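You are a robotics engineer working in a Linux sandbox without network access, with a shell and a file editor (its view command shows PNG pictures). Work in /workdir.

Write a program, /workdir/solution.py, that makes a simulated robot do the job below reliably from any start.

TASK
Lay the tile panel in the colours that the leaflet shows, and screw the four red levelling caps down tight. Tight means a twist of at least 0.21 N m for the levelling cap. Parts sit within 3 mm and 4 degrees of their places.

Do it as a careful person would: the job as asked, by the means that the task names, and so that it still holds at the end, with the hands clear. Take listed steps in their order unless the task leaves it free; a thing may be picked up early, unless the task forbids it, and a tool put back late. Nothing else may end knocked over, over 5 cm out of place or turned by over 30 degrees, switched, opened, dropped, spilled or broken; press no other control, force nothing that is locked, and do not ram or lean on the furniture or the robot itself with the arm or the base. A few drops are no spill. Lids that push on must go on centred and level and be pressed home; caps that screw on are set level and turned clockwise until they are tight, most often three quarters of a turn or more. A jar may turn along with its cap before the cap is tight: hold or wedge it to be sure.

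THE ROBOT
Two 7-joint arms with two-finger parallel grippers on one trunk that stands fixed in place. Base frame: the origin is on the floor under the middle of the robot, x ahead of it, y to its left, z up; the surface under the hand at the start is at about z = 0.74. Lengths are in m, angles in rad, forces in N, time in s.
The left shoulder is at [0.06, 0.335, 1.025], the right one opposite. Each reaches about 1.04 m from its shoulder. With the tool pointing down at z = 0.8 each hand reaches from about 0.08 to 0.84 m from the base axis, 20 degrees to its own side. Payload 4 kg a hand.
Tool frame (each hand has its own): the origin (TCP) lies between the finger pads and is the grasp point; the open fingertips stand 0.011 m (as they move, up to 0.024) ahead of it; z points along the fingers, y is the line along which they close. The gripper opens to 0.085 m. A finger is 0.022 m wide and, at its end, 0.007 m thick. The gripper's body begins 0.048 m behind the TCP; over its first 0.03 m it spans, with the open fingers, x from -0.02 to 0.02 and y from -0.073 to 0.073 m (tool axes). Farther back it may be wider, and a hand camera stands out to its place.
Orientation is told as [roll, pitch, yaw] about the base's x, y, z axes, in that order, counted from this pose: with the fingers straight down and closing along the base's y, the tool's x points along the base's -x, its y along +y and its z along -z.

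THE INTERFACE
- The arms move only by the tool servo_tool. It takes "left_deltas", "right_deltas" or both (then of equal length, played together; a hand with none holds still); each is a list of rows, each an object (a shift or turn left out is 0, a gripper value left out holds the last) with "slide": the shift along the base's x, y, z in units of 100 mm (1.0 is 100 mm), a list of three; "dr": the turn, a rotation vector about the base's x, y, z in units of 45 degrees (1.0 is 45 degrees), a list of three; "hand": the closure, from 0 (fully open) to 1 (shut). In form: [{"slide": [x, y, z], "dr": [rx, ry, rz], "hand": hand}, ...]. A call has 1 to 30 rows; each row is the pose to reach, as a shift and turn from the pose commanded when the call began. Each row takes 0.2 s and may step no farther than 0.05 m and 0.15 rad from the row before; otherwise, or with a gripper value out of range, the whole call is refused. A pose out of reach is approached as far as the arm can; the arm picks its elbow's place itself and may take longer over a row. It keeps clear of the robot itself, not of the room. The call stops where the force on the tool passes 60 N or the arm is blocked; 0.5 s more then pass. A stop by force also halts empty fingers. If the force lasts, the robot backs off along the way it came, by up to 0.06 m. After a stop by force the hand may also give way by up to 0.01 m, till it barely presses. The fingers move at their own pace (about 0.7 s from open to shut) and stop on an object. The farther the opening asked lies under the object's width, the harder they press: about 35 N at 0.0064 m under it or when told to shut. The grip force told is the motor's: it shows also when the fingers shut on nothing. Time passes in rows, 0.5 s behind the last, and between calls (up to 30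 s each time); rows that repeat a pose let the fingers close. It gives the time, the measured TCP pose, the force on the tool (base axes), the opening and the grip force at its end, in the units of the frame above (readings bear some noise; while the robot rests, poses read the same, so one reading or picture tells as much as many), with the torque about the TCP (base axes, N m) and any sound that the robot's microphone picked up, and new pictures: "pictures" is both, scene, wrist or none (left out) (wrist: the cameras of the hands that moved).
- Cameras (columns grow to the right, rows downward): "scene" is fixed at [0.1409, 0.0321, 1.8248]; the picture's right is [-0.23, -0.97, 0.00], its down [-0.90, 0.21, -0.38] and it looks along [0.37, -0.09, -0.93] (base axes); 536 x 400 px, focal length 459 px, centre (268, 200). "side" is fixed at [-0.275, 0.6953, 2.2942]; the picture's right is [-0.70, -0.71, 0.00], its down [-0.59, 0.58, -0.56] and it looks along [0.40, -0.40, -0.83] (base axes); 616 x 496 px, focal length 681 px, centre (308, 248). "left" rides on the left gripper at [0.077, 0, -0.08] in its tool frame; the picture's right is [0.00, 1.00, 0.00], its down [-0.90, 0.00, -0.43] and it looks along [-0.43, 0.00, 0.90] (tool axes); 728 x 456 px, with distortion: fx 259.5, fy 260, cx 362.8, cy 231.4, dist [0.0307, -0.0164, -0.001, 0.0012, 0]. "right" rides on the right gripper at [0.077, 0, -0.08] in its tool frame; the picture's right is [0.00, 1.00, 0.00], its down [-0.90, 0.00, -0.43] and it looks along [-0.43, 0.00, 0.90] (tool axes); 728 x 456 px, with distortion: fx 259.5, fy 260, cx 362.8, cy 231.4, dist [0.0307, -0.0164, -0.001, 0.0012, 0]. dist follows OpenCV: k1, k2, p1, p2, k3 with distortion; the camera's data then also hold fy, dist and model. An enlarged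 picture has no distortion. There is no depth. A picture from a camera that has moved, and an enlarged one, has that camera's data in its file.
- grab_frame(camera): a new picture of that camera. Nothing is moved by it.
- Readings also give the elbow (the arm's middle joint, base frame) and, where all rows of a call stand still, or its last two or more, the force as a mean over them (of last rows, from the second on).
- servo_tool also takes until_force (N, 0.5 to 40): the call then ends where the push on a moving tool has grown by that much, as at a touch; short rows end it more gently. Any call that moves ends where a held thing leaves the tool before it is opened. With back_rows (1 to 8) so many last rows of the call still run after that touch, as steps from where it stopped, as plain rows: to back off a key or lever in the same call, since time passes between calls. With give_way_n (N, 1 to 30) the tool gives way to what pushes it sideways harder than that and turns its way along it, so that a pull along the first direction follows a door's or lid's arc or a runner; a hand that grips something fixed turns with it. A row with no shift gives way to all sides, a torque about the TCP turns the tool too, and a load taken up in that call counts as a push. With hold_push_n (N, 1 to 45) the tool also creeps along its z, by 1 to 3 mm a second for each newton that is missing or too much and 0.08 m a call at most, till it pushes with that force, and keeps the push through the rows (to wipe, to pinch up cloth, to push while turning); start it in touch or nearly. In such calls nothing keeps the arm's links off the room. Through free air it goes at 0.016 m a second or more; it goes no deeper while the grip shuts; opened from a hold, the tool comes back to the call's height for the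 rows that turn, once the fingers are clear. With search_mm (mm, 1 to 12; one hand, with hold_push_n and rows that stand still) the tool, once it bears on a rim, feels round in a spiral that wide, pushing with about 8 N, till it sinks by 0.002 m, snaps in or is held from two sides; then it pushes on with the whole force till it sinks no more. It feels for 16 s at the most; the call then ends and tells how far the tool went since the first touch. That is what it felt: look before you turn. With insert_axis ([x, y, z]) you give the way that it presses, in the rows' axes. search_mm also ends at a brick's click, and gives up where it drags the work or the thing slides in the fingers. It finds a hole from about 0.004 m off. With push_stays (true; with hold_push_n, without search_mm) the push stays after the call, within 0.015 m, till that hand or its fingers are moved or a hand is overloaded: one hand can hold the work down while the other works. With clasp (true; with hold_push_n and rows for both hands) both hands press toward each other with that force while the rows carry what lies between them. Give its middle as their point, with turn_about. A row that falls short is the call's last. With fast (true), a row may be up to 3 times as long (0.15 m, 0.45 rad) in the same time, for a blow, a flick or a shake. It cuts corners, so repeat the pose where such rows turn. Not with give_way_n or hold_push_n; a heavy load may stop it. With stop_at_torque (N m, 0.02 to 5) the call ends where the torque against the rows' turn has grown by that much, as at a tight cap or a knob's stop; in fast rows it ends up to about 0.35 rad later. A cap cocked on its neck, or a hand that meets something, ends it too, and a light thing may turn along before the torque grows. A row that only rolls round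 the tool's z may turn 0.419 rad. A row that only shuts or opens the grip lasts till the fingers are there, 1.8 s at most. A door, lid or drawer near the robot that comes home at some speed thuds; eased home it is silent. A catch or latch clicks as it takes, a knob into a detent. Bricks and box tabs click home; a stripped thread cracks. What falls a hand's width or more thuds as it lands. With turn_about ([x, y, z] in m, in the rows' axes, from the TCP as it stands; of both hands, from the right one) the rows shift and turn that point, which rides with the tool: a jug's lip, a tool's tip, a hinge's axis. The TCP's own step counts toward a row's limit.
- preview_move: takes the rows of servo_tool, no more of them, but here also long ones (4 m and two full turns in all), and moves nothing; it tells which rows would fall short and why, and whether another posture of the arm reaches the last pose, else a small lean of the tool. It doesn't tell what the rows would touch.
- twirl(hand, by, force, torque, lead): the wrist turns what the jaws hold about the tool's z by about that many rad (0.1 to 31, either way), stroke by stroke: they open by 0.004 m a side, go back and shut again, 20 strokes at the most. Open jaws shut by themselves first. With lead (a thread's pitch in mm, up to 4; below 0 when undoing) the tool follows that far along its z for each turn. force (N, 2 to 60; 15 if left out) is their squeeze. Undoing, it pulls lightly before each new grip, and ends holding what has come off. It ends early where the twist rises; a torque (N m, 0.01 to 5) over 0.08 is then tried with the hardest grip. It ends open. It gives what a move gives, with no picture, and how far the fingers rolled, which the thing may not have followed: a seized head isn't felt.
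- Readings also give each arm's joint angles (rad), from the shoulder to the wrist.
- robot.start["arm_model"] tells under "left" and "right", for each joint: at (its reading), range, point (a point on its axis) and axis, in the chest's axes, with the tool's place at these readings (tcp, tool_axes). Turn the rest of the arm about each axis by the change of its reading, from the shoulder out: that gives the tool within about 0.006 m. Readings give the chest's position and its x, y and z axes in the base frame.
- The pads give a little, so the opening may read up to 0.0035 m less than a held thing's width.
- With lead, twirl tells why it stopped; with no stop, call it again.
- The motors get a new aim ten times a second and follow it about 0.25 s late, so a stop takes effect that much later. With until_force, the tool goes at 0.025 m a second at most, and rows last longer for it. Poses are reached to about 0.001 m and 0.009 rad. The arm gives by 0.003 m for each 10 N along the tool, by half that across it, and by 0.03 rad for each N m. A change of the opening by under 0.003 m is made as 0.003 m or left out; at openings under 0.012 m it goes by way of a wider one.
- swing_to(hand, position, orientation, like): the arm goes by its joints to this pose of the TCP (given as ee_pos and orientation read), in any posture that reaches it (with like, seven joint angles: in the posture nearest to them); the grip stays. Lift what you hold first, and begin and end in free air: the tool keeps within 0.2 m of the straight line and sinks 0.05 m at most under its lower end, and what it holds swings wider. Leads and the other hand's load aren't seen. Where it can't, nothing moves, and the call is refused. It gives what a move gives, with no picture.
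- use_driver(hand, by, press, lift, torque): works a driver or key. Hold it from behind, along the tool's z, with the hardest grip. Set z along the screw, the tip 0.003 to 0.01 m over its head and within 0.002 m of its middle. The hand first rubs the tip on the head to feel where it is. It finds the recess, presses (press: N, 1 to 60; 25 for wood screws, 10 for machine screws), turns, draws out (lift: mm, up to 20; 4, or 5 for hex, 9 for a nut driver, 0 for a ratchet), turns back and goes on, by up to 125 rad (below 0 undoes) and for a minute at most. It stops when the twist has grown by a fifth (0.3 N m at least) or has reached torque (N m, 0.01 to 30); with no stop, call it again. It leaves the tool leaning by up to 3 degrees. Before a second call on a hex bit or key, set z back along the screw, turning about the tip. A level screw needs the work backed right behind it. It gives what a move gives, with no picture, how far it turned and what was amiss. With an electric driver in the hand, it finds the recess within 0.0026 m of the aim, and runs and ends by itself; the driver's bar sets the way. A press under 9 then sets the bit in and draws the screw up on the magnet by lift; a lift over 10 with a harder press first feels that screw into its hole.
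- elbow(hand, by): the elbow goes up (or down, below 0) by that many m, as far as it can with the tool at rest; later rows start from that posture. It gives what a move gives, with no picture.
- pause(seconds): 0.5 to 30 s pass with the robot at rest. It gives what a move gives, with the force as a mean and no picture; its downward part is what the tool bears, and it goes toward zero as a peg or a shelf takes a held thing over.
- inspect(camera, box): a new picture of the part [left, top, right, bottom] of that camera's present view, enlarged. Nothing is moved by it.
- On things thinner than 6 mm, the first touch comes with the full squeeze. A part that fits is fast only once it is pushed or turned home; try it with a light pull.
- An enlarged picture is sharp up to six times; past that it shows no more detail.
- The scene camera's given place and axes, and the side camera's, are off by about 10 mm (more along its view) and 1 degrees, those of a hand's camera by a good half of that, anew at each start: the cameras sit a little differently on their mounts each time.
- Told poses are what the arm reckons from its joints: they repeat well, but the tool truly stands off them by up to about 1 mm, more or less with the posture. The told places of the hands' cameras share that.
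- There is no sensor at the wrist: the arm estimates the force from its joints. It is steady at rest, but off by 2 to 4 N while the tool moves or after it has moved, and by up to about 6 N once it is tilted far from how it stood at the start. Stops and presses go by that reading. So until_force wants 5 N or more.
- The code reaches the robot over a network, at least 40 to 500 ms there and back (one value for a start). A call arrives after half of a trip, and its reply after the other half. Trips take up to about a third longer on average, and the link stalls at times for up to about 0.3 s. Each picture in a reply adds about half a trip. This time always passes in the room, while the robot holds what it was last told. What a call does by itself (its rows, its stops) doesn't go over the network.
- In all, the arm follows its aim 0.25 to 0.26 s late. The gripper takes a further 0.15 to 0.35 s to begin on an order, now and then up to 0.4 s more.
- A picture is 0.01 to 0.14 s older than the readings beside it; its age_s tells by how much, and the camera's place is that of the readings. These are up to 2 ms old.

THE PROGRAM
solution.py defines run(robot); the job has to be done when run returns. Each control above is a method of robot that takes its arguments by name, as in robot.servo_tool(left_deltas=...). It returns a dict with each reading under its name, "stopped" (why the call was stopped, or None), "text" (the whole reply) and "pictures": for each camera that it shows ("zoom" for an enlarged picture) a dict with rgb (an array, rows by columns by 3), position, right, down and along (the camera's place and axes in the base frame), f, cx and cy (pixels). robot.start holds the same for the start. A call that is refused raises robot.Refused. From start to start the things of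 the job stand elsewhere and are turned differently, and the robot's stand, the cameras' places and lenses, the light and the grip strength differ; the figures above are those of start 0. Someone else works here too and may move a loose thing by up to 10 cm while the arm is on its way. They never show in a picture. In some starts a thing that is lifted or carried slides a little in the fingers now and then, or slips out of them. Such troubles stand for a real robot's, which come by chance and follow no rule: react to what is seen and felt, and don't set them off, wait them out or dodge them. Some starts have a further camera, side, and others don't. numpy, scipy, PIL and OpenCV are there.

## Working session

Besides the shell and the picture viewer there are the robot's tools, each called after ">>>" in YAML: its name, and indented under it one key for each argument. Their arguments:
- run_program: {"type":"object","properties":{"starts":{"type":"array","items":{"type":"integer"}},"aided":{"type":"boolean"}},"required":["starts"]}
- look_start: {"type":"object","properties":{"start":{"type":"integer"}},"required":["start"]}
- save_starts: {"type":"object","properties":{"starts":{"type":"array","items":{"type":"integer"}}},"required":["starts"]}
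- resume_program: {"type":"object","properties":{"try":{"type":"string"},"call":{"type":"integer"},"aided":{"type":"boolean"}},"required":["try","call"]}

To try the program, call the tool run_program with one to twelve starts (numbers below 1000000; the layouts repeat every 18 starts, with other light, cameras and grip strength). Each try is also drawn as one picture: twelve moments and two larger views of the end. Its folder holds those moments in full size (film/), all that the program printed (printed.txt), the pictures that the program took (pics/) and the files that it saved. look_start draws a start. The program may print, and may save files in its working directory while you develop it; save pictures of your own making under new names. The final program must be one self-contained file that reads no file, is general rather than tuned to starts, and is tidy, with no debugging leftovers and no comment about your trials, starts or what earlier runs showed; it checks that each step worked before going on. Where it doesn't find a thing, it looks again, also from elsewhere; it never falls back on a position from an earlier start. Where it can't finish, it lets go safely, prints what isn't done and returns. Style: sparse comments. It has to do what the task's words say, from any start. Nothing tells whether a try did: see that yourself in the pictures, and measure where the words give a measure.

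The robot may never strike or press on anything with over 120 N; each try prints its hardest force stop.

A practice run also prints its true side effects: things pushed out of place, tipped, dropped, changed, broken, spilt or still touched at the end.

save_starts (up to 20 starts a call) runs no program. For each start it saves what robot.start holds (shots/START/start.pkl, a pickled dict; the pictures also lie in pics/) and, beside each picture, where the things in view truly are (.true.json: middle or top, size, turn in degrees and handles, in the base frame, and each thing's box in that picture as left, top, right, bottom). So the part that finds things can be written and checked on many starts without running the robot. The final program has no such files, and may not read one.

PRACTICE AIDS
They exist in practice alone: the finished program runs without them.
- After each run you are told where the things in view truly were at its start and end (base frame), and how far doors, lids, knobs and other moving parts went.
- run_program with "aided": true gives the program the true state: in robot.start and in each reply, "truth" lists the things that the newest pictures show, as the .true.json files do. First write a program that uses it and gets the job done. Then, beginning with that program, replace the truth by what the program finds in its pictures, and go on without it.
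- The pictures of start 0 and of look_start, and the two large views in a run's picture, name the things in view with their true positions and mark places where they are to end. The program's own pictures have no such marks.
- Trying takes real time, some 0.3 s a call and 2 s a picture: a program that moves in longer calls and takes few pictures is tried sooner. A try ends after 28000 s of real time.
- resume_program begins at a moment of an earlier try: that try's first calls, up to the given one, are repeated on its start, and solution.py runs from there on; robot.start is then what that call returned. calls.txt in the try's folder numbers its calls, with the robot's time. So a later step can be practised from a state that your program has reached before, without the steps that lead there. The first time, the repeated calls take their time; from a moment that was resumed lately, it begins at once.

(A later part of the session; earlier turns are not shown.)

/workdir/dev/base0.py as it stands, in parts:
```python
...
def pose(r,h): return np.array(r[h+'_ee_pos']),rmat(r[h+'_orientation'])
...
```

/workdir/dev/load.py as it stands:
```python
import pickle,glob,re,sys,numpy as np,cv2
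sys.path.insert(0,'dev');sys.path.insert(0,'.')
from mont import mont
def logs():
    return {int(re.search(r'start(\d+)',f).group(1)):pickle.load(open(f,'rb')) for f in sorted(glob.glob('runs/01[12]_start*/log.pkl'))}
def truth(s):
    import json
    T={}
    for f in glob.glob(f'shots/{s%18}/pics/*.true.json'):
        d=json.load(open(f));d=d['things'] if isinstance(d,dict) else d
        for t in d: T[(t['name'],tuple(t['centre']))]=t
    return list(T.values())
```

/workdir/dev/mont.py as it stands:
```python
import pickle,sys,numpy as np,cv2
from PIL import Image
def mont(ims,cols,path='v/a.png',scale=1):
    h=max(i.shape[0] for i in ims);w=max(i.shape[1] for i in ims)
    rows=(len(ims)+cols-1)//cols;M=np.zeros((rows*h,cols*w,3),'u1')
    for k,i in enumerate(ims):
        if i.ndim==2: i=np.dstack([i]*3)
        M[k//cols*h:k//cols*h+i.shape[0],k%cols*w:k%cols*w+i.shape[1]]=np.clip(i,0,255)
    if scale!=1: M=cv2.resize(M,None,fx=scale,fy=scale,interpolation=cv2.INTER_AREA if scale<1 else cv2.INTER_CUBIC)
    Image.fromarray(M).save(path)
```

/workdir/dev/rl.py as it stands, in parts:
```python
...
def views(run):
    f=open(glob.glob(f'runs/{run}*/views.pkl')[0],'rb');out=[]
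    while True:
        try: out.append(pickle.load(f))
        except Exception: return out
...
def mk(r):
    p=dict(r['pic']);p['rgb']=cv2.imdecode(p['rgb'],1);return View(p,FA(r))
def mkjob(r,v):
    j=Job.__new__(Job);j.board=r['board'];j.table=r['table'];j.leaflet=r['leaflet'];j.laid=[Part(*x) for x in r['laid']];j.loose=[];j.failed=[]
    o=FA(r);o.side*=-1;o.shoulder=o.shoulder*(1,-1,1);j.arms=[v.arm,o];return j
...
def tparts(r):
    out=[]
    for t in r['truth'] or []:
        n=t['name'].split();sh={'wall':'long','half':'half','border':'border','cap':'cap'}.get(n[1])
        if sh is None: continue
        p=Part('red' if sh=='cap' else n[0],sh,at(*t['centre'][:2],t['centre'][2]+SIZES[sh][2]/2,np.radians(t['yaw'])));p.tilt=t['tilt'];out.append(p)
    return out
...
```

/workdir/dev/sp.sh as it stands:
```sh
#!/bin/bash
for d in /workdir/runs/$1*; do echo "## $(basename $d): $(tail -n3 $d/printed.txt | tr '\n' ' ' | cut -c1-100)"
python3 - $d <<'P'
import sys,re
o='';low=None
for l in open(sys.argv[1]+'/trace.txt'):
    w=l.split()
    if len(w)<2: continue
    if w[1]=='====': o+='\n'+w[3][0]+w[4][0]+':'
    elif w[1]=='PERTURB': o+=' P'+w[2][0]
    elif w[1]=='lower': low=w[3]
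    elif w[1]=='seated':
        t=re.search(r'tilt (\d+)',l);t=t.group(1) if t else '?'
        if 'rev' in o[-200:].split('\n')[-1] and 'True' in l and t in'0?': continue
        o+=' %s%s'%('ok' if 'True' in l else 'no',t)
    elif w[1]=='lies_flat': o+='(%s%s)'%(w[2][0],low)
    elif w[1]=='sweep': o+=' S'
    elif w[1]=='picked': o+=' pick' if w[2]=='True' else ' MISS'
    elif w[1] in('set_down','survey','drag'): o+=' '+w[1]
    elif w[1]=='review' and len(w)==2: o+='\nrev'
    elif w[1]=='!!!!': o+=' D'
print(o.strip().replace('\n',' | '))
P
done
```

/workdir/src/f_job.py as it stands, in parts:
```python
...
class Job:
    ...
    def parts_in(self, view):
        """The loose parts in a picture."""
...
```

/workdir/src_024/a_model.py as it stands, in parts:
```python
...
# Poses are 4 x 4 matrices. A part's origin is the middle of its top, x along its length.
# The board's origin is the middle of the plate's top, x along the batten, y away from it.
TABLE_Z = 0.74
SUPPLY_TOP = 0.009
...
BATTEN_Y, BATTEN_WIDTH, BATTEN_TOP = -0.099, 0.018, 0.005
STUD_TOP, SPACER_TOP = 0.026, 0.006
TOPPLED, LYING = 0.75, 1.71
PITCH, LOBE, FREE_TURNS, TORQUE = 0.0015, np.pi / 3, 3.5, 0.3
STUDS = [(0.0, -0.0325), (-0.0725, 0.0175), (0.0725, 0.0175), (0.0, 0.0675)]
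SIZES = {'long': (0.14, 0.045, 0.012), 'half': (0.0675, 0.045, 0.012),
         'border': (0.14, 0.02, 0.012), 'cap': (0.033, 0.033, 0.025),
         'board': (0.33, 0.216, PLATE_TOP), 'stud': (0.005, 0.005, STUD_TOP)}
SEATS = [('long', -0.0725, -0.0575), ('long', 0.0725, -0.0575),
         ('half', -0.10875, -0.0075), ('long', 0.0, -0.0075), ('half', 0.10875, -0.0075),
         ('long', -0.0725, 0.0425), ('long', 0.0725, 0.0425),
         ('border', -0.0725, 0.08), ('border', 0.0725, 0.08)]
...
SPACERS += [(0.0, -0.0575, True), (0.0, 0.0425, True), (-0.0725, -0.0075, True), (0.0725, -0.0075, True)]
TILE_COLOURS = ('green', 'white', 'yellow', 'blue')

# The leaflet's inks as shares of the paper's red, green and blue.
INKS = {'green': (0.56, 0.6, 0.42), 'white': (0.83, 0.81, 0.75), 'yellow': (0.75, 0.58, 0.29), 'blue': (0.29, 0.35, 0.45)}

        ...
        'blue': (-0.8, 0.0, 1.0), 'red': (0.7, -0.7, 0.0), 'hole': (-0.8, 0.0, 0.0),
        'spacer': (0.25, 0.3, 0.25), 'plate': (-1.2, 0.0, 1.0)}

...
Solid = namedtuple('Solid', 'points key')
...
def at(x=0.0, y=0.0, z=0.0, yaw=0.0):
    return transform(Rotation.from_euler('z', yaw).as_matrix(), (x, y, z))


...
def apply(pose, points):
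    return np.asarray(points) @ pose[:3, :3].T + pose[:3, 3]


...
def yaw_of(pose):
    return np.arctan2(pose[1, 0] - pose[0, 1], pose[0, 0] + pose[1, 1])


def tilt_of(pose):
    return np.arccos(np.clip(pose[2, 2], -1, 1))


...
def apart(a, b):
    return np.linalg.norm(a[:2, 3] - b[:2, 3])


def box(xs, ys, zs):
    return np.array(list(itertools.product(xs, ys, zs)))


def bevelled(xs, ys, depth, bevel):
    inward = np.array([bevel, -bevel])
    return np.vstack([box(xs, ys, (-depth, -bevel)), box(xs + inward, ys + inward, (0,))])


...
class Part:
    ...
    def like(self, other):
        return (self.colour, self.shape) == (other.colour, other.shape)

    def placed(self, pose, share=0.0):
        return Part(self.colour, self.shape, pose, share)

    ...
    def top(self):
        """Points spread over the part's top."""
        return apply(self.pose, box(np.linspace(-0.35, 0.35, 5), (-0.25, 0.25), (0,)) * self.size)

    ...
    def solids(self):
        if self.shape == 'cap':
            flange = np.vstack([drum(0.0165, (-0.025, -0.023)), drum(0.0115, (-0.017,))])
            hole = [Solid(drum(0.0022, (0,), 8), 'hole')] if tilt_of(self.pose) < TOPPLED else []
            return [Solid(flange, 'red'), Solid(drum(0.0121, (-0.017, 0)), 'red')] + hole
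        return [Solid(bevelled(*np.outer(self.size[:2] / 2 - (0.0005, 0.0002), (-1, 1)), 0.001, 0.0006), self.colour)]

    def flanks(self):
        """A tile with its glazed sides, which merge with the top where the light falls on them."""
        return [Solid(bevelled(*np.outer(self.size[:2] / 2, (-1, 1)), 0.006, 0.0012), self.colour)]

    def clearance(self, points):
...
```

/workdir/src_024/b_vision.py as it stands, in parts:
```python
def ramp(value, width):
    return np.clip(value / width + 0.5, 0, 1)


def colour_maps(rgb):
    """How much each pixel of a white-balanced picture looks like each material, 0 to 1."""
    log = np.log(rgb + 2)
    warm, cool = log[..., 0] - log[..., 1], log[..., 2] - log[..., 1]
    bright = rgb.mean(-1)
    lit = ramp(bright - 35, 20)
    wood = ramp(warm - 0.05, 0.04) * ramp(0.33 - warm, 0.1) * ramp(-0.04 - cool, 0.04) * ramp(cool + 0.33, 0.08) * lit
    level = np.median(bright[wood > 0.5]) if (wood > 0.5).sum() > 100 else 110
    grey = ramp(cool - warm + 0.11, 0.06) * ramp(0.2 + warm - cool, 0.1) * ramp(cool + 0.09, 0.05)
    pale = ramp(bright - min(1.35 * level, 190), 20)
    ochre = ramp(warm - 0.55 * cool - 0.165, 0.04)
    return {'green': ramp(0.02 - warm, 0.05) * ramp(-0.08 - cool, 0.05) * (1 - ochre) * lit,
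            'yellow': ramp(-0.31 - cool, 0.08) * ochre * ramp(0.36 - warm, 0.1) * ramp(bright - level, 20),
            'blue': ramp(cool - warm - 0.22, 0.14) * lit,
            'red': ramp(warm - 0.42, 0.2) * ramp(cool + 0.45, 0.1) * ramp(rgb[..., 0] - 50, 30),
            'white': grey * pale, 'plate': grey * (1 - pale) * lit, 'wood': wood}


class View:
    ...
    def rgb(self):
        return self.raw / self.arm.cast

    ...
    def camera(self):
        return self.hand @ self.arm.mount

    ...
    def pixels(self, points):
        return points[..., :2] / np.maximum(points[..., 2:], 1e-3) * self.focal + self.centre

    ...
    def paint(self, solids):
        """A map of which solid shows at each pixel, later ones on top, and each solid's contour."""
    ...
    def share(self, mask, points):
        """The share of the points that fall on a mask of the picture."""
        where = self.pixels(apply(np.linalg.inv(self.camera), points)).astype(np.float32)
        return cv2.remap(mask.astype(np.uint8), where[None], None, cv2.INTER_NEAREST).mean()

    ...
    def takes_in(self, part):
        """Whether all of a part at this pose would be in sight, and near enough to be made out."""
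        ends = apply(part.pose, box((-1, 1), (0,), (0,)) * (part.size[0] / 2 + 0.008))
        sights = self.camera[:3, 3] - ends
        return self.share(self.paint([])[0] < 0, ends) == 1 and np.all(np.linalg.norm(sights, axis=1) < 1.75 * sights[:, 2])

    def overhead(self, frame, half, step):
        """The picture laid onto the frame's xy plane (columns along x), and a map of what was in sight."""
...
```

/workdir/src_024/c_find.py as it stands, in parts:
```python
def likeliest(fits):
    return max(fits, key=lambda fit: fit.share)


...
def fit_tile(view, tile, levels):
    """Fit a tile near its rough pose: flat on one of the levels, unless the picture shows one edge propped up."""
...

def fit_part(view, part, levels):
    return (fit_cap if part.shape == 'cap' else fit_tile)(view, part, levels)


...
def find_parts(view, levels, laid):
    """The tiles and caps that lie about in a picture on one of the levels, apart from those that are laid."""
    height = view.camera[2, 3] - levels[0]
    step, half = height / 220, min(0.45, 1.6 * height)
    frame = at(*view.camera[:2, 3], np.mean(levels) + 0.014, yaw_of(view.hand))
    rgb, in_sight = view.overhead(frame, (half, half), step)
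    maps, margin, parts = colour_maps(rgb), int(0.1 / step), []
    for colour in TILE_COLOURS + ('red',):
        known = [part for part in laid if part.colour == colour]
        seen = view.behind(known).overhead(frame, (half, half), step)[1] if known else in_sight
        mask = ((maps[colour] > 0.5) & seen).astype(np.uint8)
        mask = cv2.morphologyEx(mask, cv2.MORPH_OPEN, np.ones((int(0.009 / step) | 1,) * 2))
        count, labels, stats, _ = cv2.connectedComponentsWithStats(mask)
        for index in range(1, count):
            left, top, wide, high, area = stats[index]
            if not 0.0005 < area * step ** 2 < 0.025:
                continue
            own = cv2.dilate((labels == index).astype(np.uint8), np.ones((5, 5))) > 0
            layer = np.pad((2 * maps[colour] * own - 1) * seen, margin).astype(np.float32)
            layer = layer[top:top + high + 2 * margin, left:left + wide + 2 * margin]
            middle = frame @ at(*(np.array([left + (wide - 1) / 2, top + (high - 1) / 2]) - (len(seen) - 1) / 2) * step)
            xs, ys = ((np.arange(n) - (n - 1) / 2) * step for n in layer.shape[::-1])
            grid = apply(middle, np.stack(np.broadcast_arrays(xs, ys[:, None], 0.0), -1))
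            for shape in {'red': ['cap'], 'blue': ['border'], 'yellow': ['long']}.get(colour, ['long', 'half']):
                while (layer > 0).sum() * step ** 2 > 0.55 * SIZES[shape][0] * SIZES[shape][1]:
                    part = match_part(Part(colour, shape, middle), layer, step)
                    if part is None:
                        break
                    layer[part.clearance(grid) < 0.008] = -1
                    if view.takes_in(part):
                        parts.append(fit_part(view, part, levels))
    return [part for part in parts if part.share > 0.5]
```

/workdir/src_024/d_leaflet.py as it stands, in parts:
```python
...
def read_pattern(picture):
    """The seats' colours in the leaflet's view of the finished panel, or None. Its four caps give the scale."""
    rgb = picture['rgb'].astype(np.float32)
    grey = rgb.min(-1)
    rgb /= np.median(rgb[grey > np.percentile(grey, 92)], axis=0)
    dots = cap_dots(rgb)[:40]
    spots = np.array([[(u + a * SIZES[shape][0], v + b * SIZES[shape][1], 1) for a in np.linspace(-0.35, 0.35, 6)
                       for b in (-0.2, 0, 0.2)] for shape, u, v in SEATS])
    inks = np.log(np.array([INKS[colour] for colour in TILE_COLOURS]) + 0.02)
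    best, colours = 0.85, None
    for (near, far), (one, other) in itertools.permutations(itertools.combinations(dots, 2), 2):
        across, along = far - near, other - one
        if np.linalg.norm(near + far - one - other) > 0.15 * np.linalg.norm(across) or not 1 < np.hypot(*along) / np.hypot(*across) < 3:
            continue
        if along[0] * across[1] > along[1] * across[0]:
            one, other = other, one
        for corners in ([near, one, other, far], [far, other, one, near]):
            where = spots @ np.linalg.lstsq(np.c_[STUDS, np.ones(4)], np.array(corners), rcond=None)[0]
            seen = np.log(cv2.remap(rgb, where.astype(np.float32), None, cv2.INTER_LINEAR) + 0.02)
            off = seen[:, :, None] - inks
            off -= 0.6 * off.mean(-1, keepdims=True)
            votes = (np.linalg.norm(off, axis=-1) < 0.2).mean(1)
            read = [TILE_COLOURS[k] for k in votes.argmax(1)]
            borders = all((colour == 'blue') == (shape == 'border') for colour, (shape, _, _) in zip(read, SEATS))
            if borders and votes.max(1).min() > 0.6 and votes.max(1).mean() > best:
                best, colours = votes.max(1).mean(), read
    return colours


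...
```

```bash
cd /workdir && ls runs/029_start2048 runs/029_start2048/film | head -40; dev/sp.sh 029; grep -n "read_leaflet\|mount" runs/029_start2048/trace.txt; ls runs/029_start2048/pics | grep -i zoom
```

```text
runs/029_start2048:
calls.txt
film
film.png
pics
printed.txt
solution.py
trace.txt
views.pkl

runs/029_start2048/film:
00_0s.png
01_39s.png
02_68s.png
03_119s.png
04_174s.png
05_249s.png
06_312s.png
07_438s.png
08_640s.png
09_833s.png
10_927s.png
11_1083s.png
## 029_start2001: The panel is laid and its four caps are tight. clock 1150 real 1507 views 85 drops 0 
gl: pick ok0(T2.4) | wl: pick ok0(T2.4) | wh: pick set_down pick ok0(T2.6) | yl: survey pick ok0(T2.4) | gh: pick ok0(T2.3) | wl: pick ok0(T2.5) | gl: pick ok0(T2.4) | bb: pick set_down pick ok0(T2.7) | bb: pick ok0(T2.5) | rev no0(T2.6) | lc: pick ok? | lc: pick set_down pick ok? | lc: pick ok? | lc: pick set_down pick ok? | rev
## 029_start2004: The panel is laid and its four caps are tight. clock 1036 real 1457 views 76 drops 1 
gl: pick ok0(T3.1) | wl: D pick ok0(T3.4) | wh: pick ok0(T3.4) | yl: pick ok0(T2.6) | gh: pick ok0(T2.8) | wl: pick ok0(T3.4) | gl: pick ok0(T3.1) | bb: pick set_down pick ok0(T3.5) | bb: pick ok0(T3.4) | rev | lc: pick ok? | lc: pick ok? | lc: pick ok? | lc: pick ok? | rev
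## 029_start2048:   ret = um.true_divide( The panel is laid and its four caps are tight. clock 1083 real 1443 views 78
gl: pick ok0(T2.5) | wl: pick ok0(T2.5) | wh: pick set_down pick ok0(T2.6) | yl: pick ok0(T3.2) | gh: pick ok0(T3.0) | wl: pick ok0(T2.4) | gl: pick ok0(T2.0) | bb: pick set_down pick ok0(T2.5) | bb: pick ok0(T3.1) | rev | lc: pick ok? | lc: pick set_down pick ok? | lc: pick ok? | lc: pick set_down pick ok? | rev
## 029_start2049: The panel is laid and its four caps are tight. clock 1338 real 1731 views 92 drops 3 
gl: pick D pick D no? no? pick ok0(T2.9) | wl: D pick ok0(T2.9) | wh: pick ok0(T2.2) | yl: pick ok0(T3.1) | gh: pick set_down pick ok0(T2.8) | wl: pick ok0(T2.4) | gl: pick ok0(T2.9) | bb: pick ok0(T2.7) | bb: pick set_down pick ok0(T3.2) | rev | lc: pick ok? | lc: pick ok? | lc: pick set_down pick ok? | lc: pick ok? | rev
## 029_start2057: The panel is laid and its four caps are tight. clock 992 real 1393 views 80 drops 1 
gl: pick ok0(T2.8) | wl: pick ok0(T2.7) | wh: pick set_down pick ok0(T2.5) | yl: pick ok0(T2.6) | gh: MISS pick ok0(T2.5) | wl: pick D pick ok0(T2.3) | gl: pick ok0(T2.6) | bb: pick ok0(T2.5) | bb: pick ok0(T3.0) | rev | lc: pick ok? | lc: pick ok? | lc: pick ok? | lc: pick ok? | rev
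## 029_start308: The panel is laid and its four caps are tight. clock 1082 real 1469 views 79 drops 0 
gl: pick ok0(T2.1) | wl: pick ok0(T2.6) | wh: pick ok0(T2.6) | yl: pick ok0(T2.6) | gh: pick ok0(T2.5) | wl: pick ok0(T2.8) | gl: survey pick ok0(T2.1) | bb: pick ok0(T2.9) | bb: pick set_down pick ok0(T2.4) | rev | lc: pick ok? | lc: pick ok? | lc: pick ok? | lc: pick set_down pick ok? | rev
20:  38.8 mount right [ 1.3  1.4 -5.2  7.1 -9.8  7.2] [0.97 1.02 1.02] [0.6068 0.0610 0.7607 y-1.539 t0.000]
36:  67.4 mount left [-6.5 -1.8  9.8  1.1 -3.3 -0.1] [0.98 1.02 1.  ] [0.6063 0.0613 0.7614 y-1.536 t0.000]
37:  78.5  view 14 read_leaflet left [0.5801 0.0795 1.0503 y-0.001 t0.604] q7 2.09 res [ 0.1 -0.4 -0. ] call 34
38:  81.0  view 15 read_leaflet left [0.5499 -0.0407 1.0501 y0.001 t0.602] q7 1.89 res [-0.1 -0.5 -0.2] call 36
258: 551.6    call servo_tool right stopped in row 5 (right hand): the torque grew by the amount asked; the commanded pose is now the measured one  F [-0.  0.  2.] w 0.0258
046_zoom.json
046_zoom.png
049_zoom.json
049_zoom.png
```

```bash
cd /workdir && cat > dev/chk.py <<'E'
# checks seats and colours from the true state in the last views of aided runs
exec(open('dev/rl.py').read())
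WANT='green white white yellow green white green blue blue'.split()
for d in sorted(glob.glob(f'runs/{sys.argv[1]}*')):
    T={}
    for r in views(d[5:])[-1:]:
        B=[t for t in r['truth'] if 'backer' in t['name']][0];B=at(*B['centre'][:2],0.761,np.radians(B['yaw']));P=tparts(r)
    out=[]
    for c,(s,u,v) in list(zip(WANT,SEATS))+[('red',('cap',u,v)) for u,v in STUDS]:
        g=B@at(u,v);m=[p for p in P if (p.colour,p.shape)==(c,s) and apart(p.pose,g)<0.01]
        out.append('%s%s %.1f/%.0f'%(c[0],s[0],apart(m[0].pose,g)*1000,(m[0].pose[2,3]-0.773)*1000) if m else '%s%s MISSING'%(c[0],s[0]))
    print(d[5:],' '.join(out))
E
python3 dev/chk.py 029; python3 - <<'E'
import sys;sys.path.insert(0,'/workdir/dev')
from mont import *
import glob
ims=[np.array(Image.open(f).convert('RGB')) for f in sorted(glob.glob('runs/029_start2048/pics/*zoom.png'))+sorted(glob.glob('runs/029_start2049/pics/*zoom.png'))[:1]+sorted(glob.glob('runs/029_start2001/pics/*zoom.png'))[:1]]
print([i.shape for i in ims]);mont(ims,2,scale=0.7)
E
```

```text
029_start2001 gl 0.2/0 wl 1.4/0 wh 0.6/0 yl 1.2/0 gh 0.8/0 wl 0.7/0 gl 1.2/0 bb 0.9/0 bb 1.4/0 rc 1.0/24 rc 0.3/24 rc 0.6/24 rc 0.9/24
029_start2004 gl 0.6/0 wl 0.9/0 wh 0.6/0 yl 0.5/0 gh 1.0/0 wl 0.3/0 gl 0.8/0 bb 0.7/0 bb 1.3/0 rc 0.8/24 rc 0.3/24 rc 0.8/24 rc 0.5/24
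029_start2048 gl 0.4/0 wl 1.2/0 wh 0.8/0 yl 0.9/0 gh 0.3/0 wl 0.1/0 gl 0.0/0 bb 1.4/0 bb 0.6/0 rc 0.5/24 rc 0.1/24 rc 0.2/24 rc 0.6/24
029_start2049 gl 0.9/0 wl 0.2/0 wh 1.1/0 yl 0.8/0 gh 0.0/0 wl 1.5/0 gl 0.8/0 bb 0.9/0 bb 0.3/0 rc 0.6/24 rc 0.3/24 rc 0.7/24 rc 0.3/24
029_start2057 gl 1.0/0 wl 1.2/0 wh 0.1/0 yl 1.6/0 gh 2.2/0 wl 1.1/0 gl 1.7/0 bb 0.8/0 bb 2.1/0 rc 0.8/24 rc 1.0/24 rc 1.8/24 rc 1.5/24
029_start308 gl 0.6/0 wl 0.9/0 wh 0.6/0 yl 0.6/0 gh 1.2/0 wl 1.0/0 gl 0.4/0 bb 0.3/0 bb 1.4/0 rc 0.5/24 rc 0.8/24 rc 0.5/24 rc 0.7/24
[(453, 728, 3), (453, 728, 3), (453, 728, 3), (453, 728, 3)]
```

View /workdir/v/a.png

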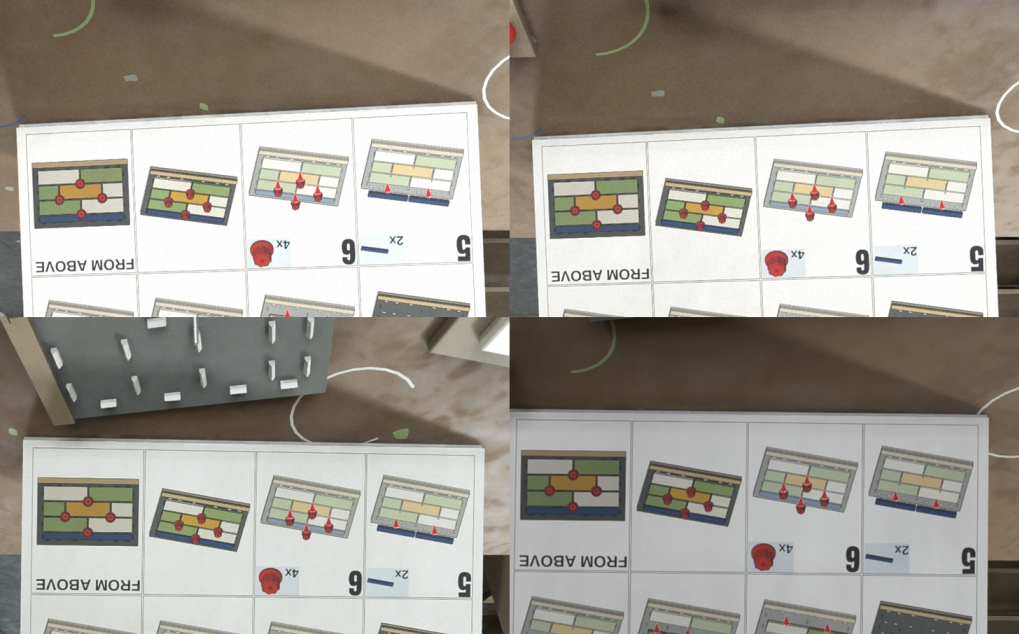

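```bash
cd /workdir && sed -i 's/rgb\[grey > np.percentile(grey, 92)\]/rgb[grey >= np.percentile(grey, 92)]/' src/d_leaflet.py && sed -n 250,275p runs/029_start2048/trace.txt | cut -c1-230; cat > dev/t1.py <<'E'
exec(open('dev/rl.py').read())
from PIL import Image
W='green white white yellow green white green blue blue'.split()
F=sorted(glob.glob('runs/02[0349]*/pics/*zoom.png'))
C=Counter()
for f in F:
    im=np.array(Image.open(f).convert('RGB')).astype('f4');paper=np.percentile(im.min(-1),92)
    for lvl in (0,255,290,330):
        r=read_pattern({'rgb':(im*(lvl/paper if lvl else 1)).clip(0,255).astype('u1')})
        C[lvl,'ok' if r==W else 'none' if r is None else 'WRONG']+=1
print(len(F),sorted(C.items()))
E
python3 dev/t1.py
```

```text
 509.0   held [  0.4   0.  -11.8   0.   -0.    0. ] -> [ -0.2  -0.1 -11.8  -0.   -0.    0. ] 0.79
 509.0   picked True w 0.0255
 516.1  view 59 hover right [0.5751 0.0599 0.8482 y-0.499 t0.002] q7 1.67 res [ 0.3 -0.1  0.1] call 252
 516.1   held [ -0.2  -0.1 -11.8  -0.   -0.    0. ] -> [ -0.4  -0.1 -11.8  -0.   -0.    0. ] 0.81
 516.1   board True 0.83 [ 0.7 -0.7 -0.2  0.5 -0.1 -0.3]
 522.5    call servo_tool right touch  F [2. 0. 0.] w 0.0252
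 522.5   lower ends 6.3 mm above
 522.5 screw
 551.6    call servo_tool right stopped in row 5 (right hand): the torque grew by the amount asked; the commanded pose is now the measured one  F [-0.  0.  2.] w 0.0258
 605.3    call twirl right None {'fingers rolled': 12.008, 'strokes': 5} F [1. 0. 1.] w 0.0377
 634.2    call twirl right the twist at the wrist rose to the torque asked for {'fingers rolled': 3.822, 'strokes': 4} F [ 0.  1. -0.] w 0.0377
 635.3  view 60 settle right [0.5743 0.0598 0.8369 y-3.121 t0.008] q7 -0.65 res [0.  0.1 0.4] call 272
 635.3   board True 0.81 [-0.1  0.9 -0.3 -0.5  0.1 -0.1]
 635.3   seated levelling cap True [-0.2  0.2 -0.  -0.  -0.   0. ] 0.84 
 635.3 ==== install levelling cap [-0.0725  0.0175] call 272
 639.9  view 61 fetch right [0.7611 -0.3117 0.8403 y2.107 t0.005] q7 -1.02 res [ 0.5  0.4 -0. ] call 274
 639.9   sees r c 0.760 -0.217 0.774 t0 q0.70; r c 0.760 -0.264 0.774 t0 q0.75; r c 0.761 -0.312 0.774 t0 q0.84
 639.9 pick right levelling cap [0.7606 -0.3120 0.7744 y2.107 t0.000] grip [ -0.    0.  -11.8] open 0.038 stretch 0.705
 650.0   lower ends -0.2 mm above
 653.4  view 62 pick right [0.7602 -0.3124 0.8478 y2.107 t0.002] q7 -1.02 res [-0.3 -0.3 -0.1] call 280
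 653.4   held [  0.3   0.  -11.5   0.   -0.    0. ] -> [ -0.1  -0.1 -11.6  -0.   -0.    0. ] 0.77
 653.4   picked True w 0.0255
 653.4 set_down
 663.2    call servo_tool right touch  F [-0.  0.  0.] w 0.0252
 663.2   lower ends 3.0 mm above
 673.7  view 63 fetch left [0.4752 -0.1536 0.8405 y-2.094 t0.005] q7 -1.83 res [ 0.1 -0.4  0.1] call 288
24 [((0, 'ok'), 24), ((255, 'ok'), 24), ((290, 'ok'), 24), ((330, 'none'), 9), ((330, 'ok'), 15)]
```

```bash
cd /workdir && cat > dev/flip.py <<'E'
exec(open('dev/rl.py').read())
CASES=[('023_start233',(0.541,-0.211,0.755)),('023_start226',(0.603,0.009,0.77)),('023_start227',(0.662,-0.26,0.755)),('023_start232',(0.469,0.135,0.755)),('024_start314',(0.471,-0.207,0.76))]
def flipviews(run,p):
    V=views(run);L=[l for l in open(glob.glob(f'runs/{run}*/trace.txt')[0])]
    k=max(i for i,l in enumerate(L) if 'DROPPED' in l);i0=int([l for l in L[k:] if ' view ' in l][0].split()[2]);out=[]
    for r in V[i0:]:
        v=mk(r);w=v.pixels(apply(np.linalg.inv(v.camera),np.array([p])))[0]
        if 20<w[0]<708 and 20<w[1]<400 and np.linalg.norm(v.camera[:3,3]-p)<0.55: out.append((r,v,w))
    return out
E
cat > dev/t1.py <<'E'
exec(open('dev/flip.py').read())
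ims=[]
for run,p in CASES:
    F=flipviews(run,p);print(run,[(r['i'],r['who'],r['call']) for r,v,w in F])
    F=F[:1]+sorted(F[1:],key=lambda f:np.linalg.norm(f[1].camera[:3,3]-p))[::2][:4]
    for r,v,w in (F+F)[:5]:
        h=int(0.1*260/np.linalg.norm(v.camera[:3,3]-p))
        ims.append(cv2.resize(cv2.getRectSubPix(v.rgb.clip(0,255).astype('u1'),(2*h,2*h),tuple(w)),(280,280),interpolation=cv2.INTER_CUBIC))
mont(ims,5)
E
python3 dev/t1.py
```

```text
023_start233 [(83, 'settle', 312), (84, 'settle', 314), (85, 'install', 316), (90, 'overlook', 328), (91, 'overlook', 330), (96, 'overlook', 342), (97, 'overlook', 344), (102, 'overlook', 356), (103, 'overlook', 358)]
023_start226 [(90, 'settle', 327), (91, 'settle', 329), (92, 'install', 331), (95, 'hover', 341), (96, 'settle', 346), (99, 'overlook', 357), (102, 'overlook', 364), (105, 'overlook', 371), (108, 'overlook', 378), (111, 'overlook', 385), (114, 'overlook', 392)]
023_start227 [(104, 'install', 430), (109, 'overlook', 442), (110, 'overlook', 444), (115, 'overlook', 456), (116, 'overlook', 458), (121, 'overlook', 470), (122, 'overlook', 472)]
023_start232 [(74, 'overlook', 305), (75, 'overlook', 307), (78, 'overlook', 314), (80, 'overlook', 319), (81, 'overlook', 321), (84, 'overlook', 328), (86, 'overlook', 333), (87, 'overlook', 335), (90, 'overlook', 342)]
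024_start314 [(60, 'install', 236), (65, 'overlook', 248), (66, 'overlook', 250), (71, 'overlook', 262), (72, 'overlook', 264), (77, 'overlook', 276), (78, 'overlook', 278)]
```

View /workdir/v/a.png

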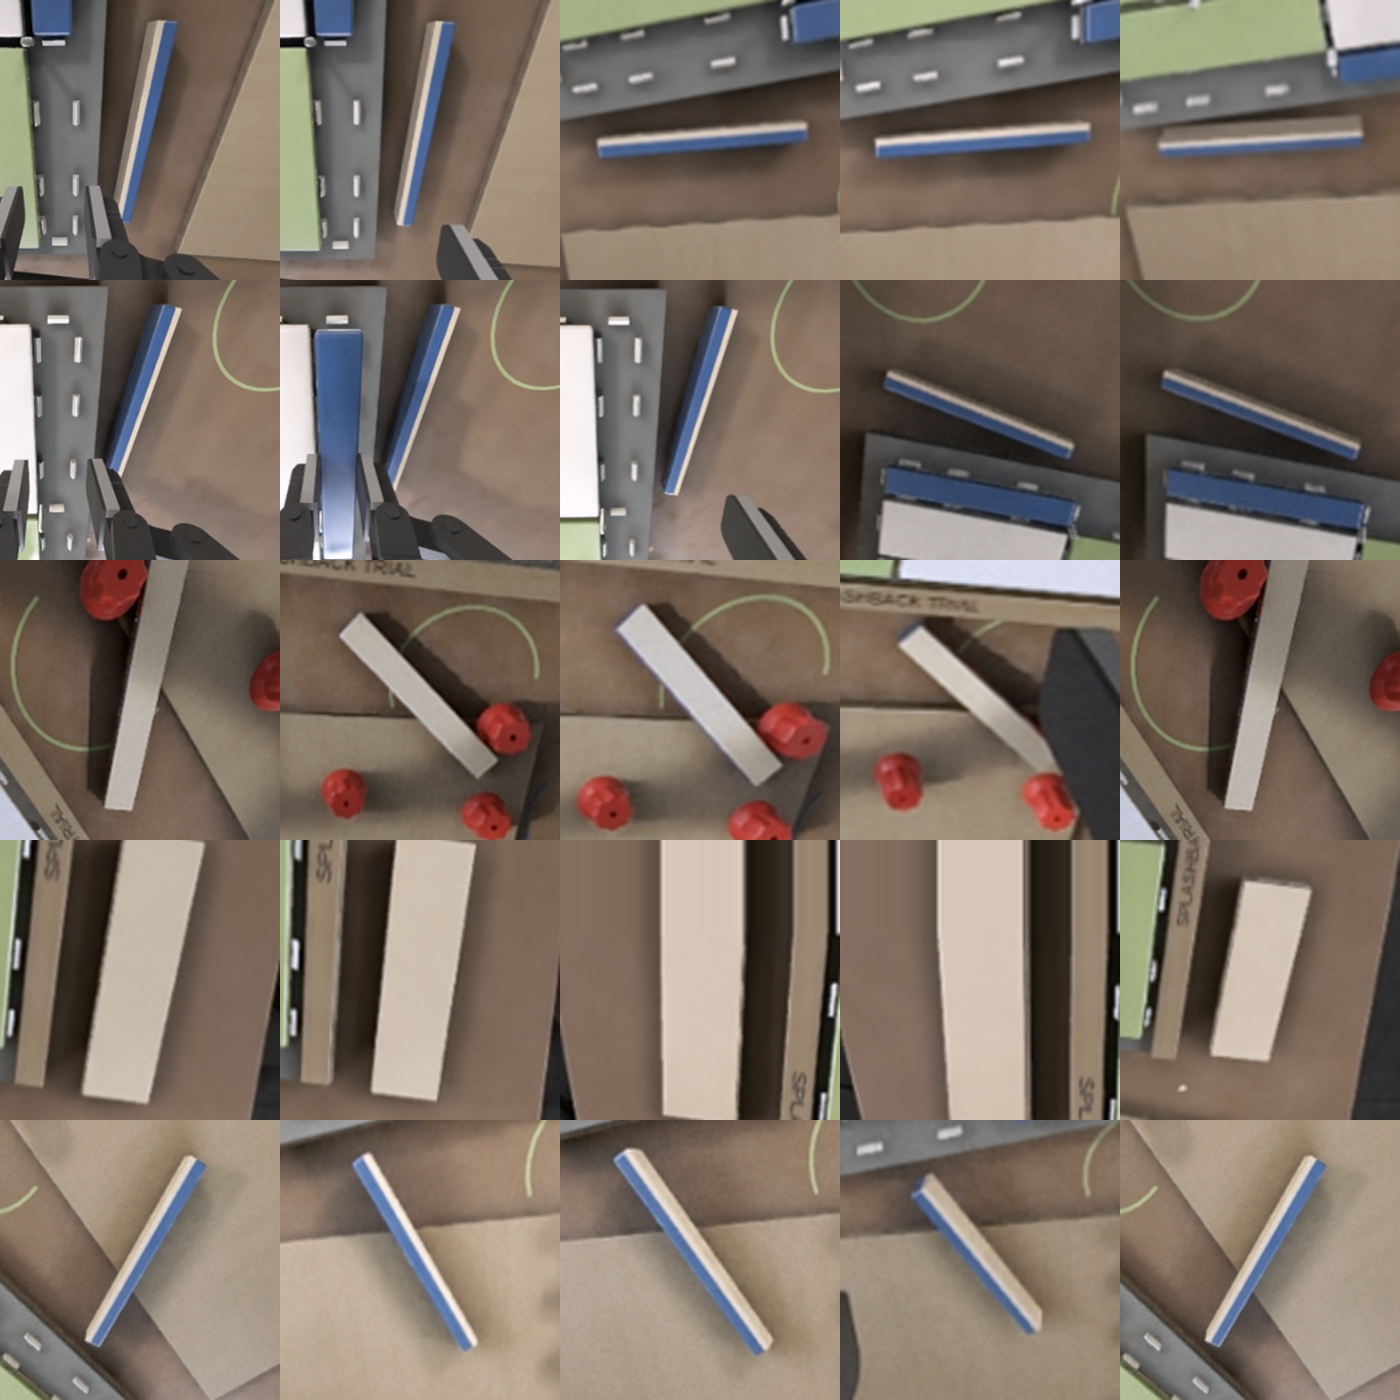

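```bash
cd /workdir && cat > dev/t1.py <<'E'
exec(open('dev/flip.py').read())
def col(v,pts):
    w=v.pixels(apply(np.linalg.inv(v.camera),pts)).astype('f4');rgb=np.minimum(v.rgb,255/v.arm.cast.max())
    c=np.median(cv2.remap(rgb,w[None],None,cv2.INTER_LINEAR)[0],0);l=np.log(c+2);return c.mean(),l[0]-l[1],l[2]-l[1]
print('white tiles: bright, warm, cool, cool-warm (5/50/95 %)')
for d in sorted(glob.glob('runs/02[039]*')):
    A=[]
    for r in views(d[5:])[14:]:
        if r['who'] not in('fetch','overlook','install') or not r['truth']: continue
        P=[p for p in tparts(r) if p.colour=='white' and p.tilt<10]
        if not P: continue
        v=mk(r)
        for p in P:
            if v.takes_in(p) and v.share(v.paint([])[0]<0,p.top())==1: A.append(col(v,p.top()))
    A=np.array(A);A=np.c_[A,A[:,2]-A[:,1]];print(d[5:],len(A),*np.percentile(A,[2,50,98],axis=0).T.round(2))
for run,p in CASES[2:4]:
    print(run,[np.round(col(v,np.array([p])+box((-.002,0,.002),(-.002,0,.002),(0,))),2).tolist() for r,v,w in flipviews(run,p)])
E
python3 dev/t1.py 2>&1 | cut -c1-330
```

```text
white tiles: bright, warm, cool, cool-warm (5/50/95 %)
020_start217 7 [197.16 215.69 222.26] [0.   0.01 0.02] [-0.01  0.    0.01] [-0.02 -0.01 -0.  ]
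020_start218 29 [245.41 251.8  252.26] [-0.    0.    0.02] [-0.  0.  0.] [-0.02  0.    0.  ]
020_start220 6 [195.92 203.89 216.83] [0.01 0.01 0.02] [0.   0.01 0.01] [-0.01 -0.01 -0.  ]
020_start221 4 [228.34 242.43 248.75] [0.01 0.01 0.01] [0.   0.01 0.01] [-0.01 -0.01 -0.01]
020_start224 17 [170.19 211.03 230.04] [0.01 0.02 0.02] [-0.02 -0.01 -0.  ] [-0.04 -0.02 -0.02]
020_start225 5 [200.25 250.56 250.65] [-0.   -0.    0.02] [-0.01 -0.    0.  ] [-0.03  0.    0.  ]
023_start226 65 [176.58 195.48 247.12] [0.02 0.03 0.03] [-0.02 -0.01  0.  ] [-0.05 -0.04 -0.02]
023_start227 57 [195.83 219.83 245.73] [-0.03 -0.02  0.  ] [0.   0.07 0.1 ] [0.   0.09 0.13]
023_start229 45 [171.04 200.27 235.41] [-0.    0.01  0.04] [-0.02  0.    0.03] [-0.04 -0.01  0.03]
023_start230 34 [183.19 205.64 224.54] [0.01 0.01 0.03] [0.   0.02 0.03] [-0.03  0.01  0.02]
023_start232 23 [188.18 213.47 226.2 ] [0.01 0.01 0.03] [0.   0.02 0.03] [-0.03  0.    0.01]
023_start233 38 [196.14 216.77 240.62] [0.02 0.03 0.03] [0.   0.01 0.02] [-0.03 -0.02 -0.01]
029_start2001 9 [230.34 249.48 251.4 ] [-0.  0.  0.] [0.   0.   0.02] [0.   0.   0.02]
029_start2004 7 [182.9  197.9  202.11] [0.01 0.01 0.01] [0.   0.01 0.02] [-0.01  0.    0.01]
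029_start2048 5 [250.01 250.56 250.74] [0.   0.   0.01] [-0.    0.    0.01] [-0.  0.  0.]
029_start2049 8 [247.54 248.81 249.94] [0.   0.   0.02] [0.   0.   0.02] [0. 0. 0.]
029_start2057 9 [210.45 223.38 242.11] [-0.    0.    0.01] [0.   0.03 0.04] [0.   0.02 0.04]
029_start308 10 [181.55 201.35 234.45] [0.01 0.03 0.03] [-0.02 -0.02 -0.01] [-0.05 -0.04 -0.03]
023_start227 [[176.3800048828125, 0.03999999910593033, -0.05999999865889549], [201.67999267578125, 0.019999999552965164, -0.009999999776482582], [199.75, 0.03999999910593033, -0.05999999865889549], [178.3300018310547, 0.03999999910593033, -0.05000000074505806], [164.47999572753906, 0.05000000074505806, -0.05999999865889549], [19
023_start232 [[184.9499969482422, 0.07000000029802322, -0.09000000357627869], [196.02000427246094, 0.07000000029802322, -0.07999999821186066], [198.77000427246094, 0.07000000029802322, -0.07999999821186066], [194.57000732421875, 0.05999999865889549, -0.09000000357627869], [187.66000366210938, 0.07000000029802322, -0.090000003576
```

```bash
cd /workdir && grep -n "def free_spots" -A22 src/f_job.py
```

```text
271:    def free_spots(self, part, arms):
272-        """Poses on the table with room for the part and for fingers, the best first."""
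273-        xs, ys = (m + np.arange(-round(h / MAP_STEP), round(h / MAP_STEP) + 1) * MAP_STEP for m, h in zip(MAP_MIDDLE, MAP_HALF))
274-        grid = np.stack(np.broadcast_arrays(xs, ys[:, None], self.table), -1)
275-        blocked = np.float32(~self.bare + 20 * sum(thing.clearance(grid) < 0.003 for thing in self.fixtures() + self.loose))
276-        far = sum(np.maximum(np.linalg.norm(grid[..., :2] - arm.shoulder[:2], axis=-1) - 0.69, 0) for arm in arms)
277-        offsets = np.arange(-35, 36) * MAP_STEP
278-        around = np.stack(np.broadcast_arrays(offsets, offsets[:, None], 0.0), -1)
279-        spots = []
280-        for yaw in np.arange(12) * np.pi / 12:
281-            distance = part.placed(at(yaw=yaw)).clearance(around)
282-            kernel = np.float32((distance < 0.006) + (distance < 0.016) + 0.03 * (distance < 0.035))
283-            costs = cv2.filter2D(blocked, -1, kernel / kernel.sum(), borderType=cv2.BORDER_REPLICATE)
284-            costs = (costs + 5 * far + 0.1 * abs(grid[..., 1]))[::3, ::3]
285-            for index in np.argsort(costs, axis=None)[:15]:
286-                spots.append((costs.flat[index], at(*grid[::3, ::3].reshape(-1, 3)[index] + (0, 0, part.size[2]), yaw)))
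287-        return [pose for _, pose in sorted(spots, key=lambda spot: spot[0])]
288-
289-    # Handling
290-
291-    def fetch(self, goal):
292-        """Get a part for this place into a hand. Returns that arm."""
293-        surveys = iter((0.0, 0.05, -0.05))
```

```bash
cd /workdir && python3 - <<'E'
def sub(p,*pairs):
    s=open(p).read()
    for a,b in pairs:
        assert s.count(a)==1,(p,a,s.count(a))
        s=s.replace(a,b)
    open(p,'w').write(s)
sub('src/a_model.py',
("# The board's origin is the middle of the plate's top, x along the batten, y away from it.\n",
 "# A tile that lies face down is 'cream'. A border tile on its side is an 'edge', with y toward the glaze.\n# The board's origin is the middle of the plate's top, x along the batten, y away from it.\n"),
("STUD_TOP, SPACER_TOP = 0.026, 0.006\n","STUD_TOP, SPACER_TOP, GLAZE = 0.026, 0.006, 0.0078\n"),
("         'border': (0.14, 0.02, 0.012), 'cap'","         'border': (0.14, 0.02, 0.012), 'edge': (0.14, 0.012, 0.02), 'cap'"),
("TILE_COLOURS = ('green', 'white', 'yellow', 'blue')\n",
 "TILE_COLOURS = ('green', 'white', 'yellow', 'blue')\nSHAPES = {'green': ('long', 'half'), 'white': ('long', 'half'), 'yellow': ('long',), 'blue': ('border', 'edge'),\n          'red': ('cap',), 'cream': ('long', 'half', 'border')}\n"),
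("        'spacer': (0.25, 0.3, 0.25),","        'cream': (0.1, 0.1, 0.5), 'spacer': (0.25, 0.3, 0.25),"),
("    def placed(self, pose, share=0.0):\n",
 '''    def served_by(self, other):
        """Whether the other part is like this one, or may prove so once it is turned face up."""
        return self.like(other) or (other.colour, other.shape) in (('cream', self.shape), (self.colour, 'edge'))

    def placed(self, pose, share=0.0):
'''),
("        return [Solid(bevelled(*np.outer(self.size[:2] / 2 - (0.0005, 0.0002), (-1, 1)), 0.001, 0.0006), self.colour)]\n",
 '''        xs, ys = np.outer(self.size[:2] / 2 - (0.0005, 0.0002), (-1, 1))
        if self.shape == 'edge':
            seam = ys[1] - GLAZE
            return [Solid(box(xs, (ys[0], seam), (-0.001, 0)), 'cream'), Solid(box(xs, (seam, ys[1]), (-0.001, 0)), self.colour)]
        return [Solid(bevelled(xs, ys, 0.001, 0.0006), self.colour)]
'''),
("        return [Solid(bevelled(*np.outer(self.size[:2] / 2, (-1, 1)), 0.006, 0.0012), self.colour)]\n",
 '''        xs, ys = np.outer(self.size[:2] / 2, (-1, 1))
        if self.shape == 'edge':
            return [Solid(box(xs, (ys[1] - 0.001, ys[1]), (-self.size[2], 0)), self.colour)] + self.solids()
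        return [Solid(bevelled(xs, ys, 0.006, 0.0012), self.colour)]
'''))
sub('src/b_vision.py',
("    return {'green': ramp(0.02 - warm","    cream = ramp(warm - cool - 0.075, 0.03) * ramp(0.21 + cool - warm, 0.04) * ramp(warm - 0.015, 0.03) * ramp(-cool - 0.01, 0.03)\n    return {'green': ramp(0.02 - warm"),
("'white': grey * pale, 'plate'","'white': grey * pale * (1 - cream), 'cream': cream * ramp(bright - min(1.2 * level, 180), 20),\n            'plate'"))
sub('src/c_find.py',
("def fit_part(view, part, levels):\n",
 '''def fit_border(view, strip, levels):
    """Fit a border tile near a blue strip: flat, unless the picture shows it standing on a long edge."""
    flat = fit_tile(view, Part(strip.colour, 'border', strip.pose), levels)
    if flat.share > 0.85:
        return flat
    starts = [Part(strip.colour, 'edge', strip.pose @ at(yaw=yaw) @ at(y=y)) for yaw in (0, np.pi) for y in (-0.002, -0.008)]
    standing = likeliest(fit_tile(view, start, levels) for start in starts)
    standing.share -= 0.1
    return likeliest([flat, standing])


def fit_part(view, part, levels):
'''),
("    for colour in TILE_COLOURS + ('red',):\n","    for colour, shapes in SHAPES.items():\n"),
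("np.ones((int(0.009 / step) | 1,) * 2))","np.ones((int((0.005 if colour == 'blue' else 0.009) / step) | 1,) * 2))"),
("            for shape in {'red': ['cap'], 'blue': ['border'], 'yellow': ['long']}.get(colour, ['long', 'half']):\n","            for shape in shapes:\n"),
("parts.append(fit_part(view, part, levels))","parts.append((fit_border if colour == 'blue' else fit_part)(view, part, levels))"))
E
cat > dev/t1.py <<'E'
exec(open('dev/flip.py').read())
for run,p in CASES:
    print(run)
    for r,v,w in flipviews(run,p):
        j=mkjob(r,v);F=[q for q in j.parts_in(v) if np.linalg.norm(q.pose[:2,3]-p[:2])<0.05 and q.shape!='cap']
        T=[t for t in r['truth'] or [] if np.linalg.norm(np.array(t['centre'][:2])-p[:2])<0.02 and 'cap' not in t['name']]
        print('  ',r['i'],r['who'],r['hand'][0],'d%.2f'%apart(v.camera,at(*p)),['%s %s %.3f %.3f %.3f y%.0f t%.0f q%.2f'%(q.colour,q.shape,*q.pose[:3,3],np.degrees(yaw_of(q.pose)),np.degrees(tilt_of(q.pose)),q.share) for q in F],[(t['centre'],t['yaw'],t['tilt']) for t in T][:r['who']!='overlook'])
E
python3 dev/t1.py
```

```text
023_start233
   83 settle r d0.08 [] [([0.541, -0.211, 0.75], 4.0, 90)]
   84 settle r d0.08 ['blue edge 0.542 -0.211 0.760 y-176 t0 q0.82'] [([0.541, -0.211, 0.75], 4.0, 90)]
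   85 install r d0.08 ['blue edge 0.542 -0.211 0.760 y-176 t0 q0.86'] [([0.541, -0.211, 0.75], 4.0, 90)]
   90 overlook r d0.04 ['blue edge 0.542 -0.211 0.760 y-176 t0 q0.77'] []
   91 overlook r d0.26 [] []
   96 overlook r d0.06 ['blue edge 0.543 -0.210 0.760 y-176 t0 q0.77'] []
   97 overlook r d0.27 [] []
   102 overlook r d0.07 ['blue edge 0.541 -0.211 0.760 y-176 t0 q0.77'] []
   103 overlook r d0.27 [] []
023_start226
   90 settle r d0.09 [] [([0.603, 0.009, 0.75], -21.0, 90)]
   91 settle r d0.09 ['blue edge 0.603 0.009 0.760 y-21 t0 q0.86'] [([0.603, 0.009, 0.75], -21.0, 90)]
   92 install r d0.09 ['blue edge 0.603 0.010 0.760 y-21 t0 q0.86'] [([0.603, 0.009, 0.75], -21.0, 90)]
   95 hover r d0.09 [] [([0.603, 0.009, 0.75], -21.0, 90)]
   96 settle r d0.09 [] [([0.603, 0.009, 0.75], -21.0, 90)]
   99 overlook l d0.09 ['blue edge 0.603 0.009 0.760 y-21 t0 q0.84'] []
   102 overlook r d0.09 ['blue edge 0.601 0.011 0.769 y-21 t0 q0.85'] []
   105 overlook l d0.06 ['blue edge 0.603 0.009 0.760 y-21 t0 q0.84'] []
   108 overlook r d0.06 ['blue edge 0.602 0.010 0.760 y-21 t0 q0.85'] []
   111 overlook l d0.13 ['blue edge 0.602 0.010 0.760 y-21 t0 q0.83'] []
   114 overlook r d0.14 ['blue edge 0.598 0.012 0.769 y-21 t0 q0.86'] []
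023_start227
   104 install r d0.09 [] [([0.662, -0.26, 0.753], -44.0, 172)]
   109 overlook r d0.17 [] []
   110 overlook r d0.34 [] []
   115 overlook r d0.13 [] []
   116 overlook r d0.33 ['cream border 0.659 -0.254 0.761 y-46 t0 q0.92'] []
   121 overlook r d0.21 [] []
   122 overlook r d0.37 [] []
023_start232
   74 overlook l d0.07 [] []
   75 overlook l d0.20 ['cream long 0.470 0.137 0.753 y-97 t0 q0.93'] []
   78 overlook r d0.10 [] []
   80 overlook l d0.12 [] []
   81 overlook l d0.22 ['cream long 0.469 0.135 0.753 y-97 t0 q0.98'] []
   84 overlook r d0.14 [] []
   86 overlook l d0.03 [] []
   87 overlook l d0.19 ['cream long 0.470 0.135 0.753 y-97 t0 q0.96'] []
   90 overlook r d0.08 [] []
024_start314
   60 install r d0.06 ['blue edge 0.472 -0.206 0.769 y121 t0 q0.83'] []
   65 overlook r d0.07 ['blue border 0.471 -0.205 0.767 y-59 t30 q0.82'] []
   66 overlook r d0.27 ['blue border 0.471 -0.215 0.752 y-59 t0 q0.89'] []
   71 overlook r d0.11 ['blue edge 0.468 -0.206 0.760 y121 t0 q0.85'] []
   72 overlook r d0.29 ['blue edge 0.472 -0.205 0.769 y121 t0 q0.88'] []
   77 overlook r d0.05 ['blue border 0.470 -0.206 0.765 y-58 t46 q0.80'] []
   78 overlook r d0.27 ['blue edge 0.471 -0.204 0.769 y121 t0 q0.85'] []
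```

```bash
cd /workdir && cat > dev/t1.py <<'E'
exec(open('dev/flip.py').read())
ims=[]
for run,p in CASES[2:4]:
    for r,v,w in flipviews(run,p)[:6]:
        fr=at(*p[:2],0.757,0);rgb,seen=v.overhead(fr,(0.35,0.35),0.0015);m=colour_maps(rgb);c=slice(233-80,233+80)
        ims+=[cv2.resize(rgb[c,c],None,fx=1.5,fy=1.5),cv2.resize(np.dstack([m['cream'],m['white'],m['wood']*.5])[c,c]*255,None,fx=1.5,fy=1.5)]
mont(ims,6)
E
python3 dev/t1.py
```

```text
(no output)
```

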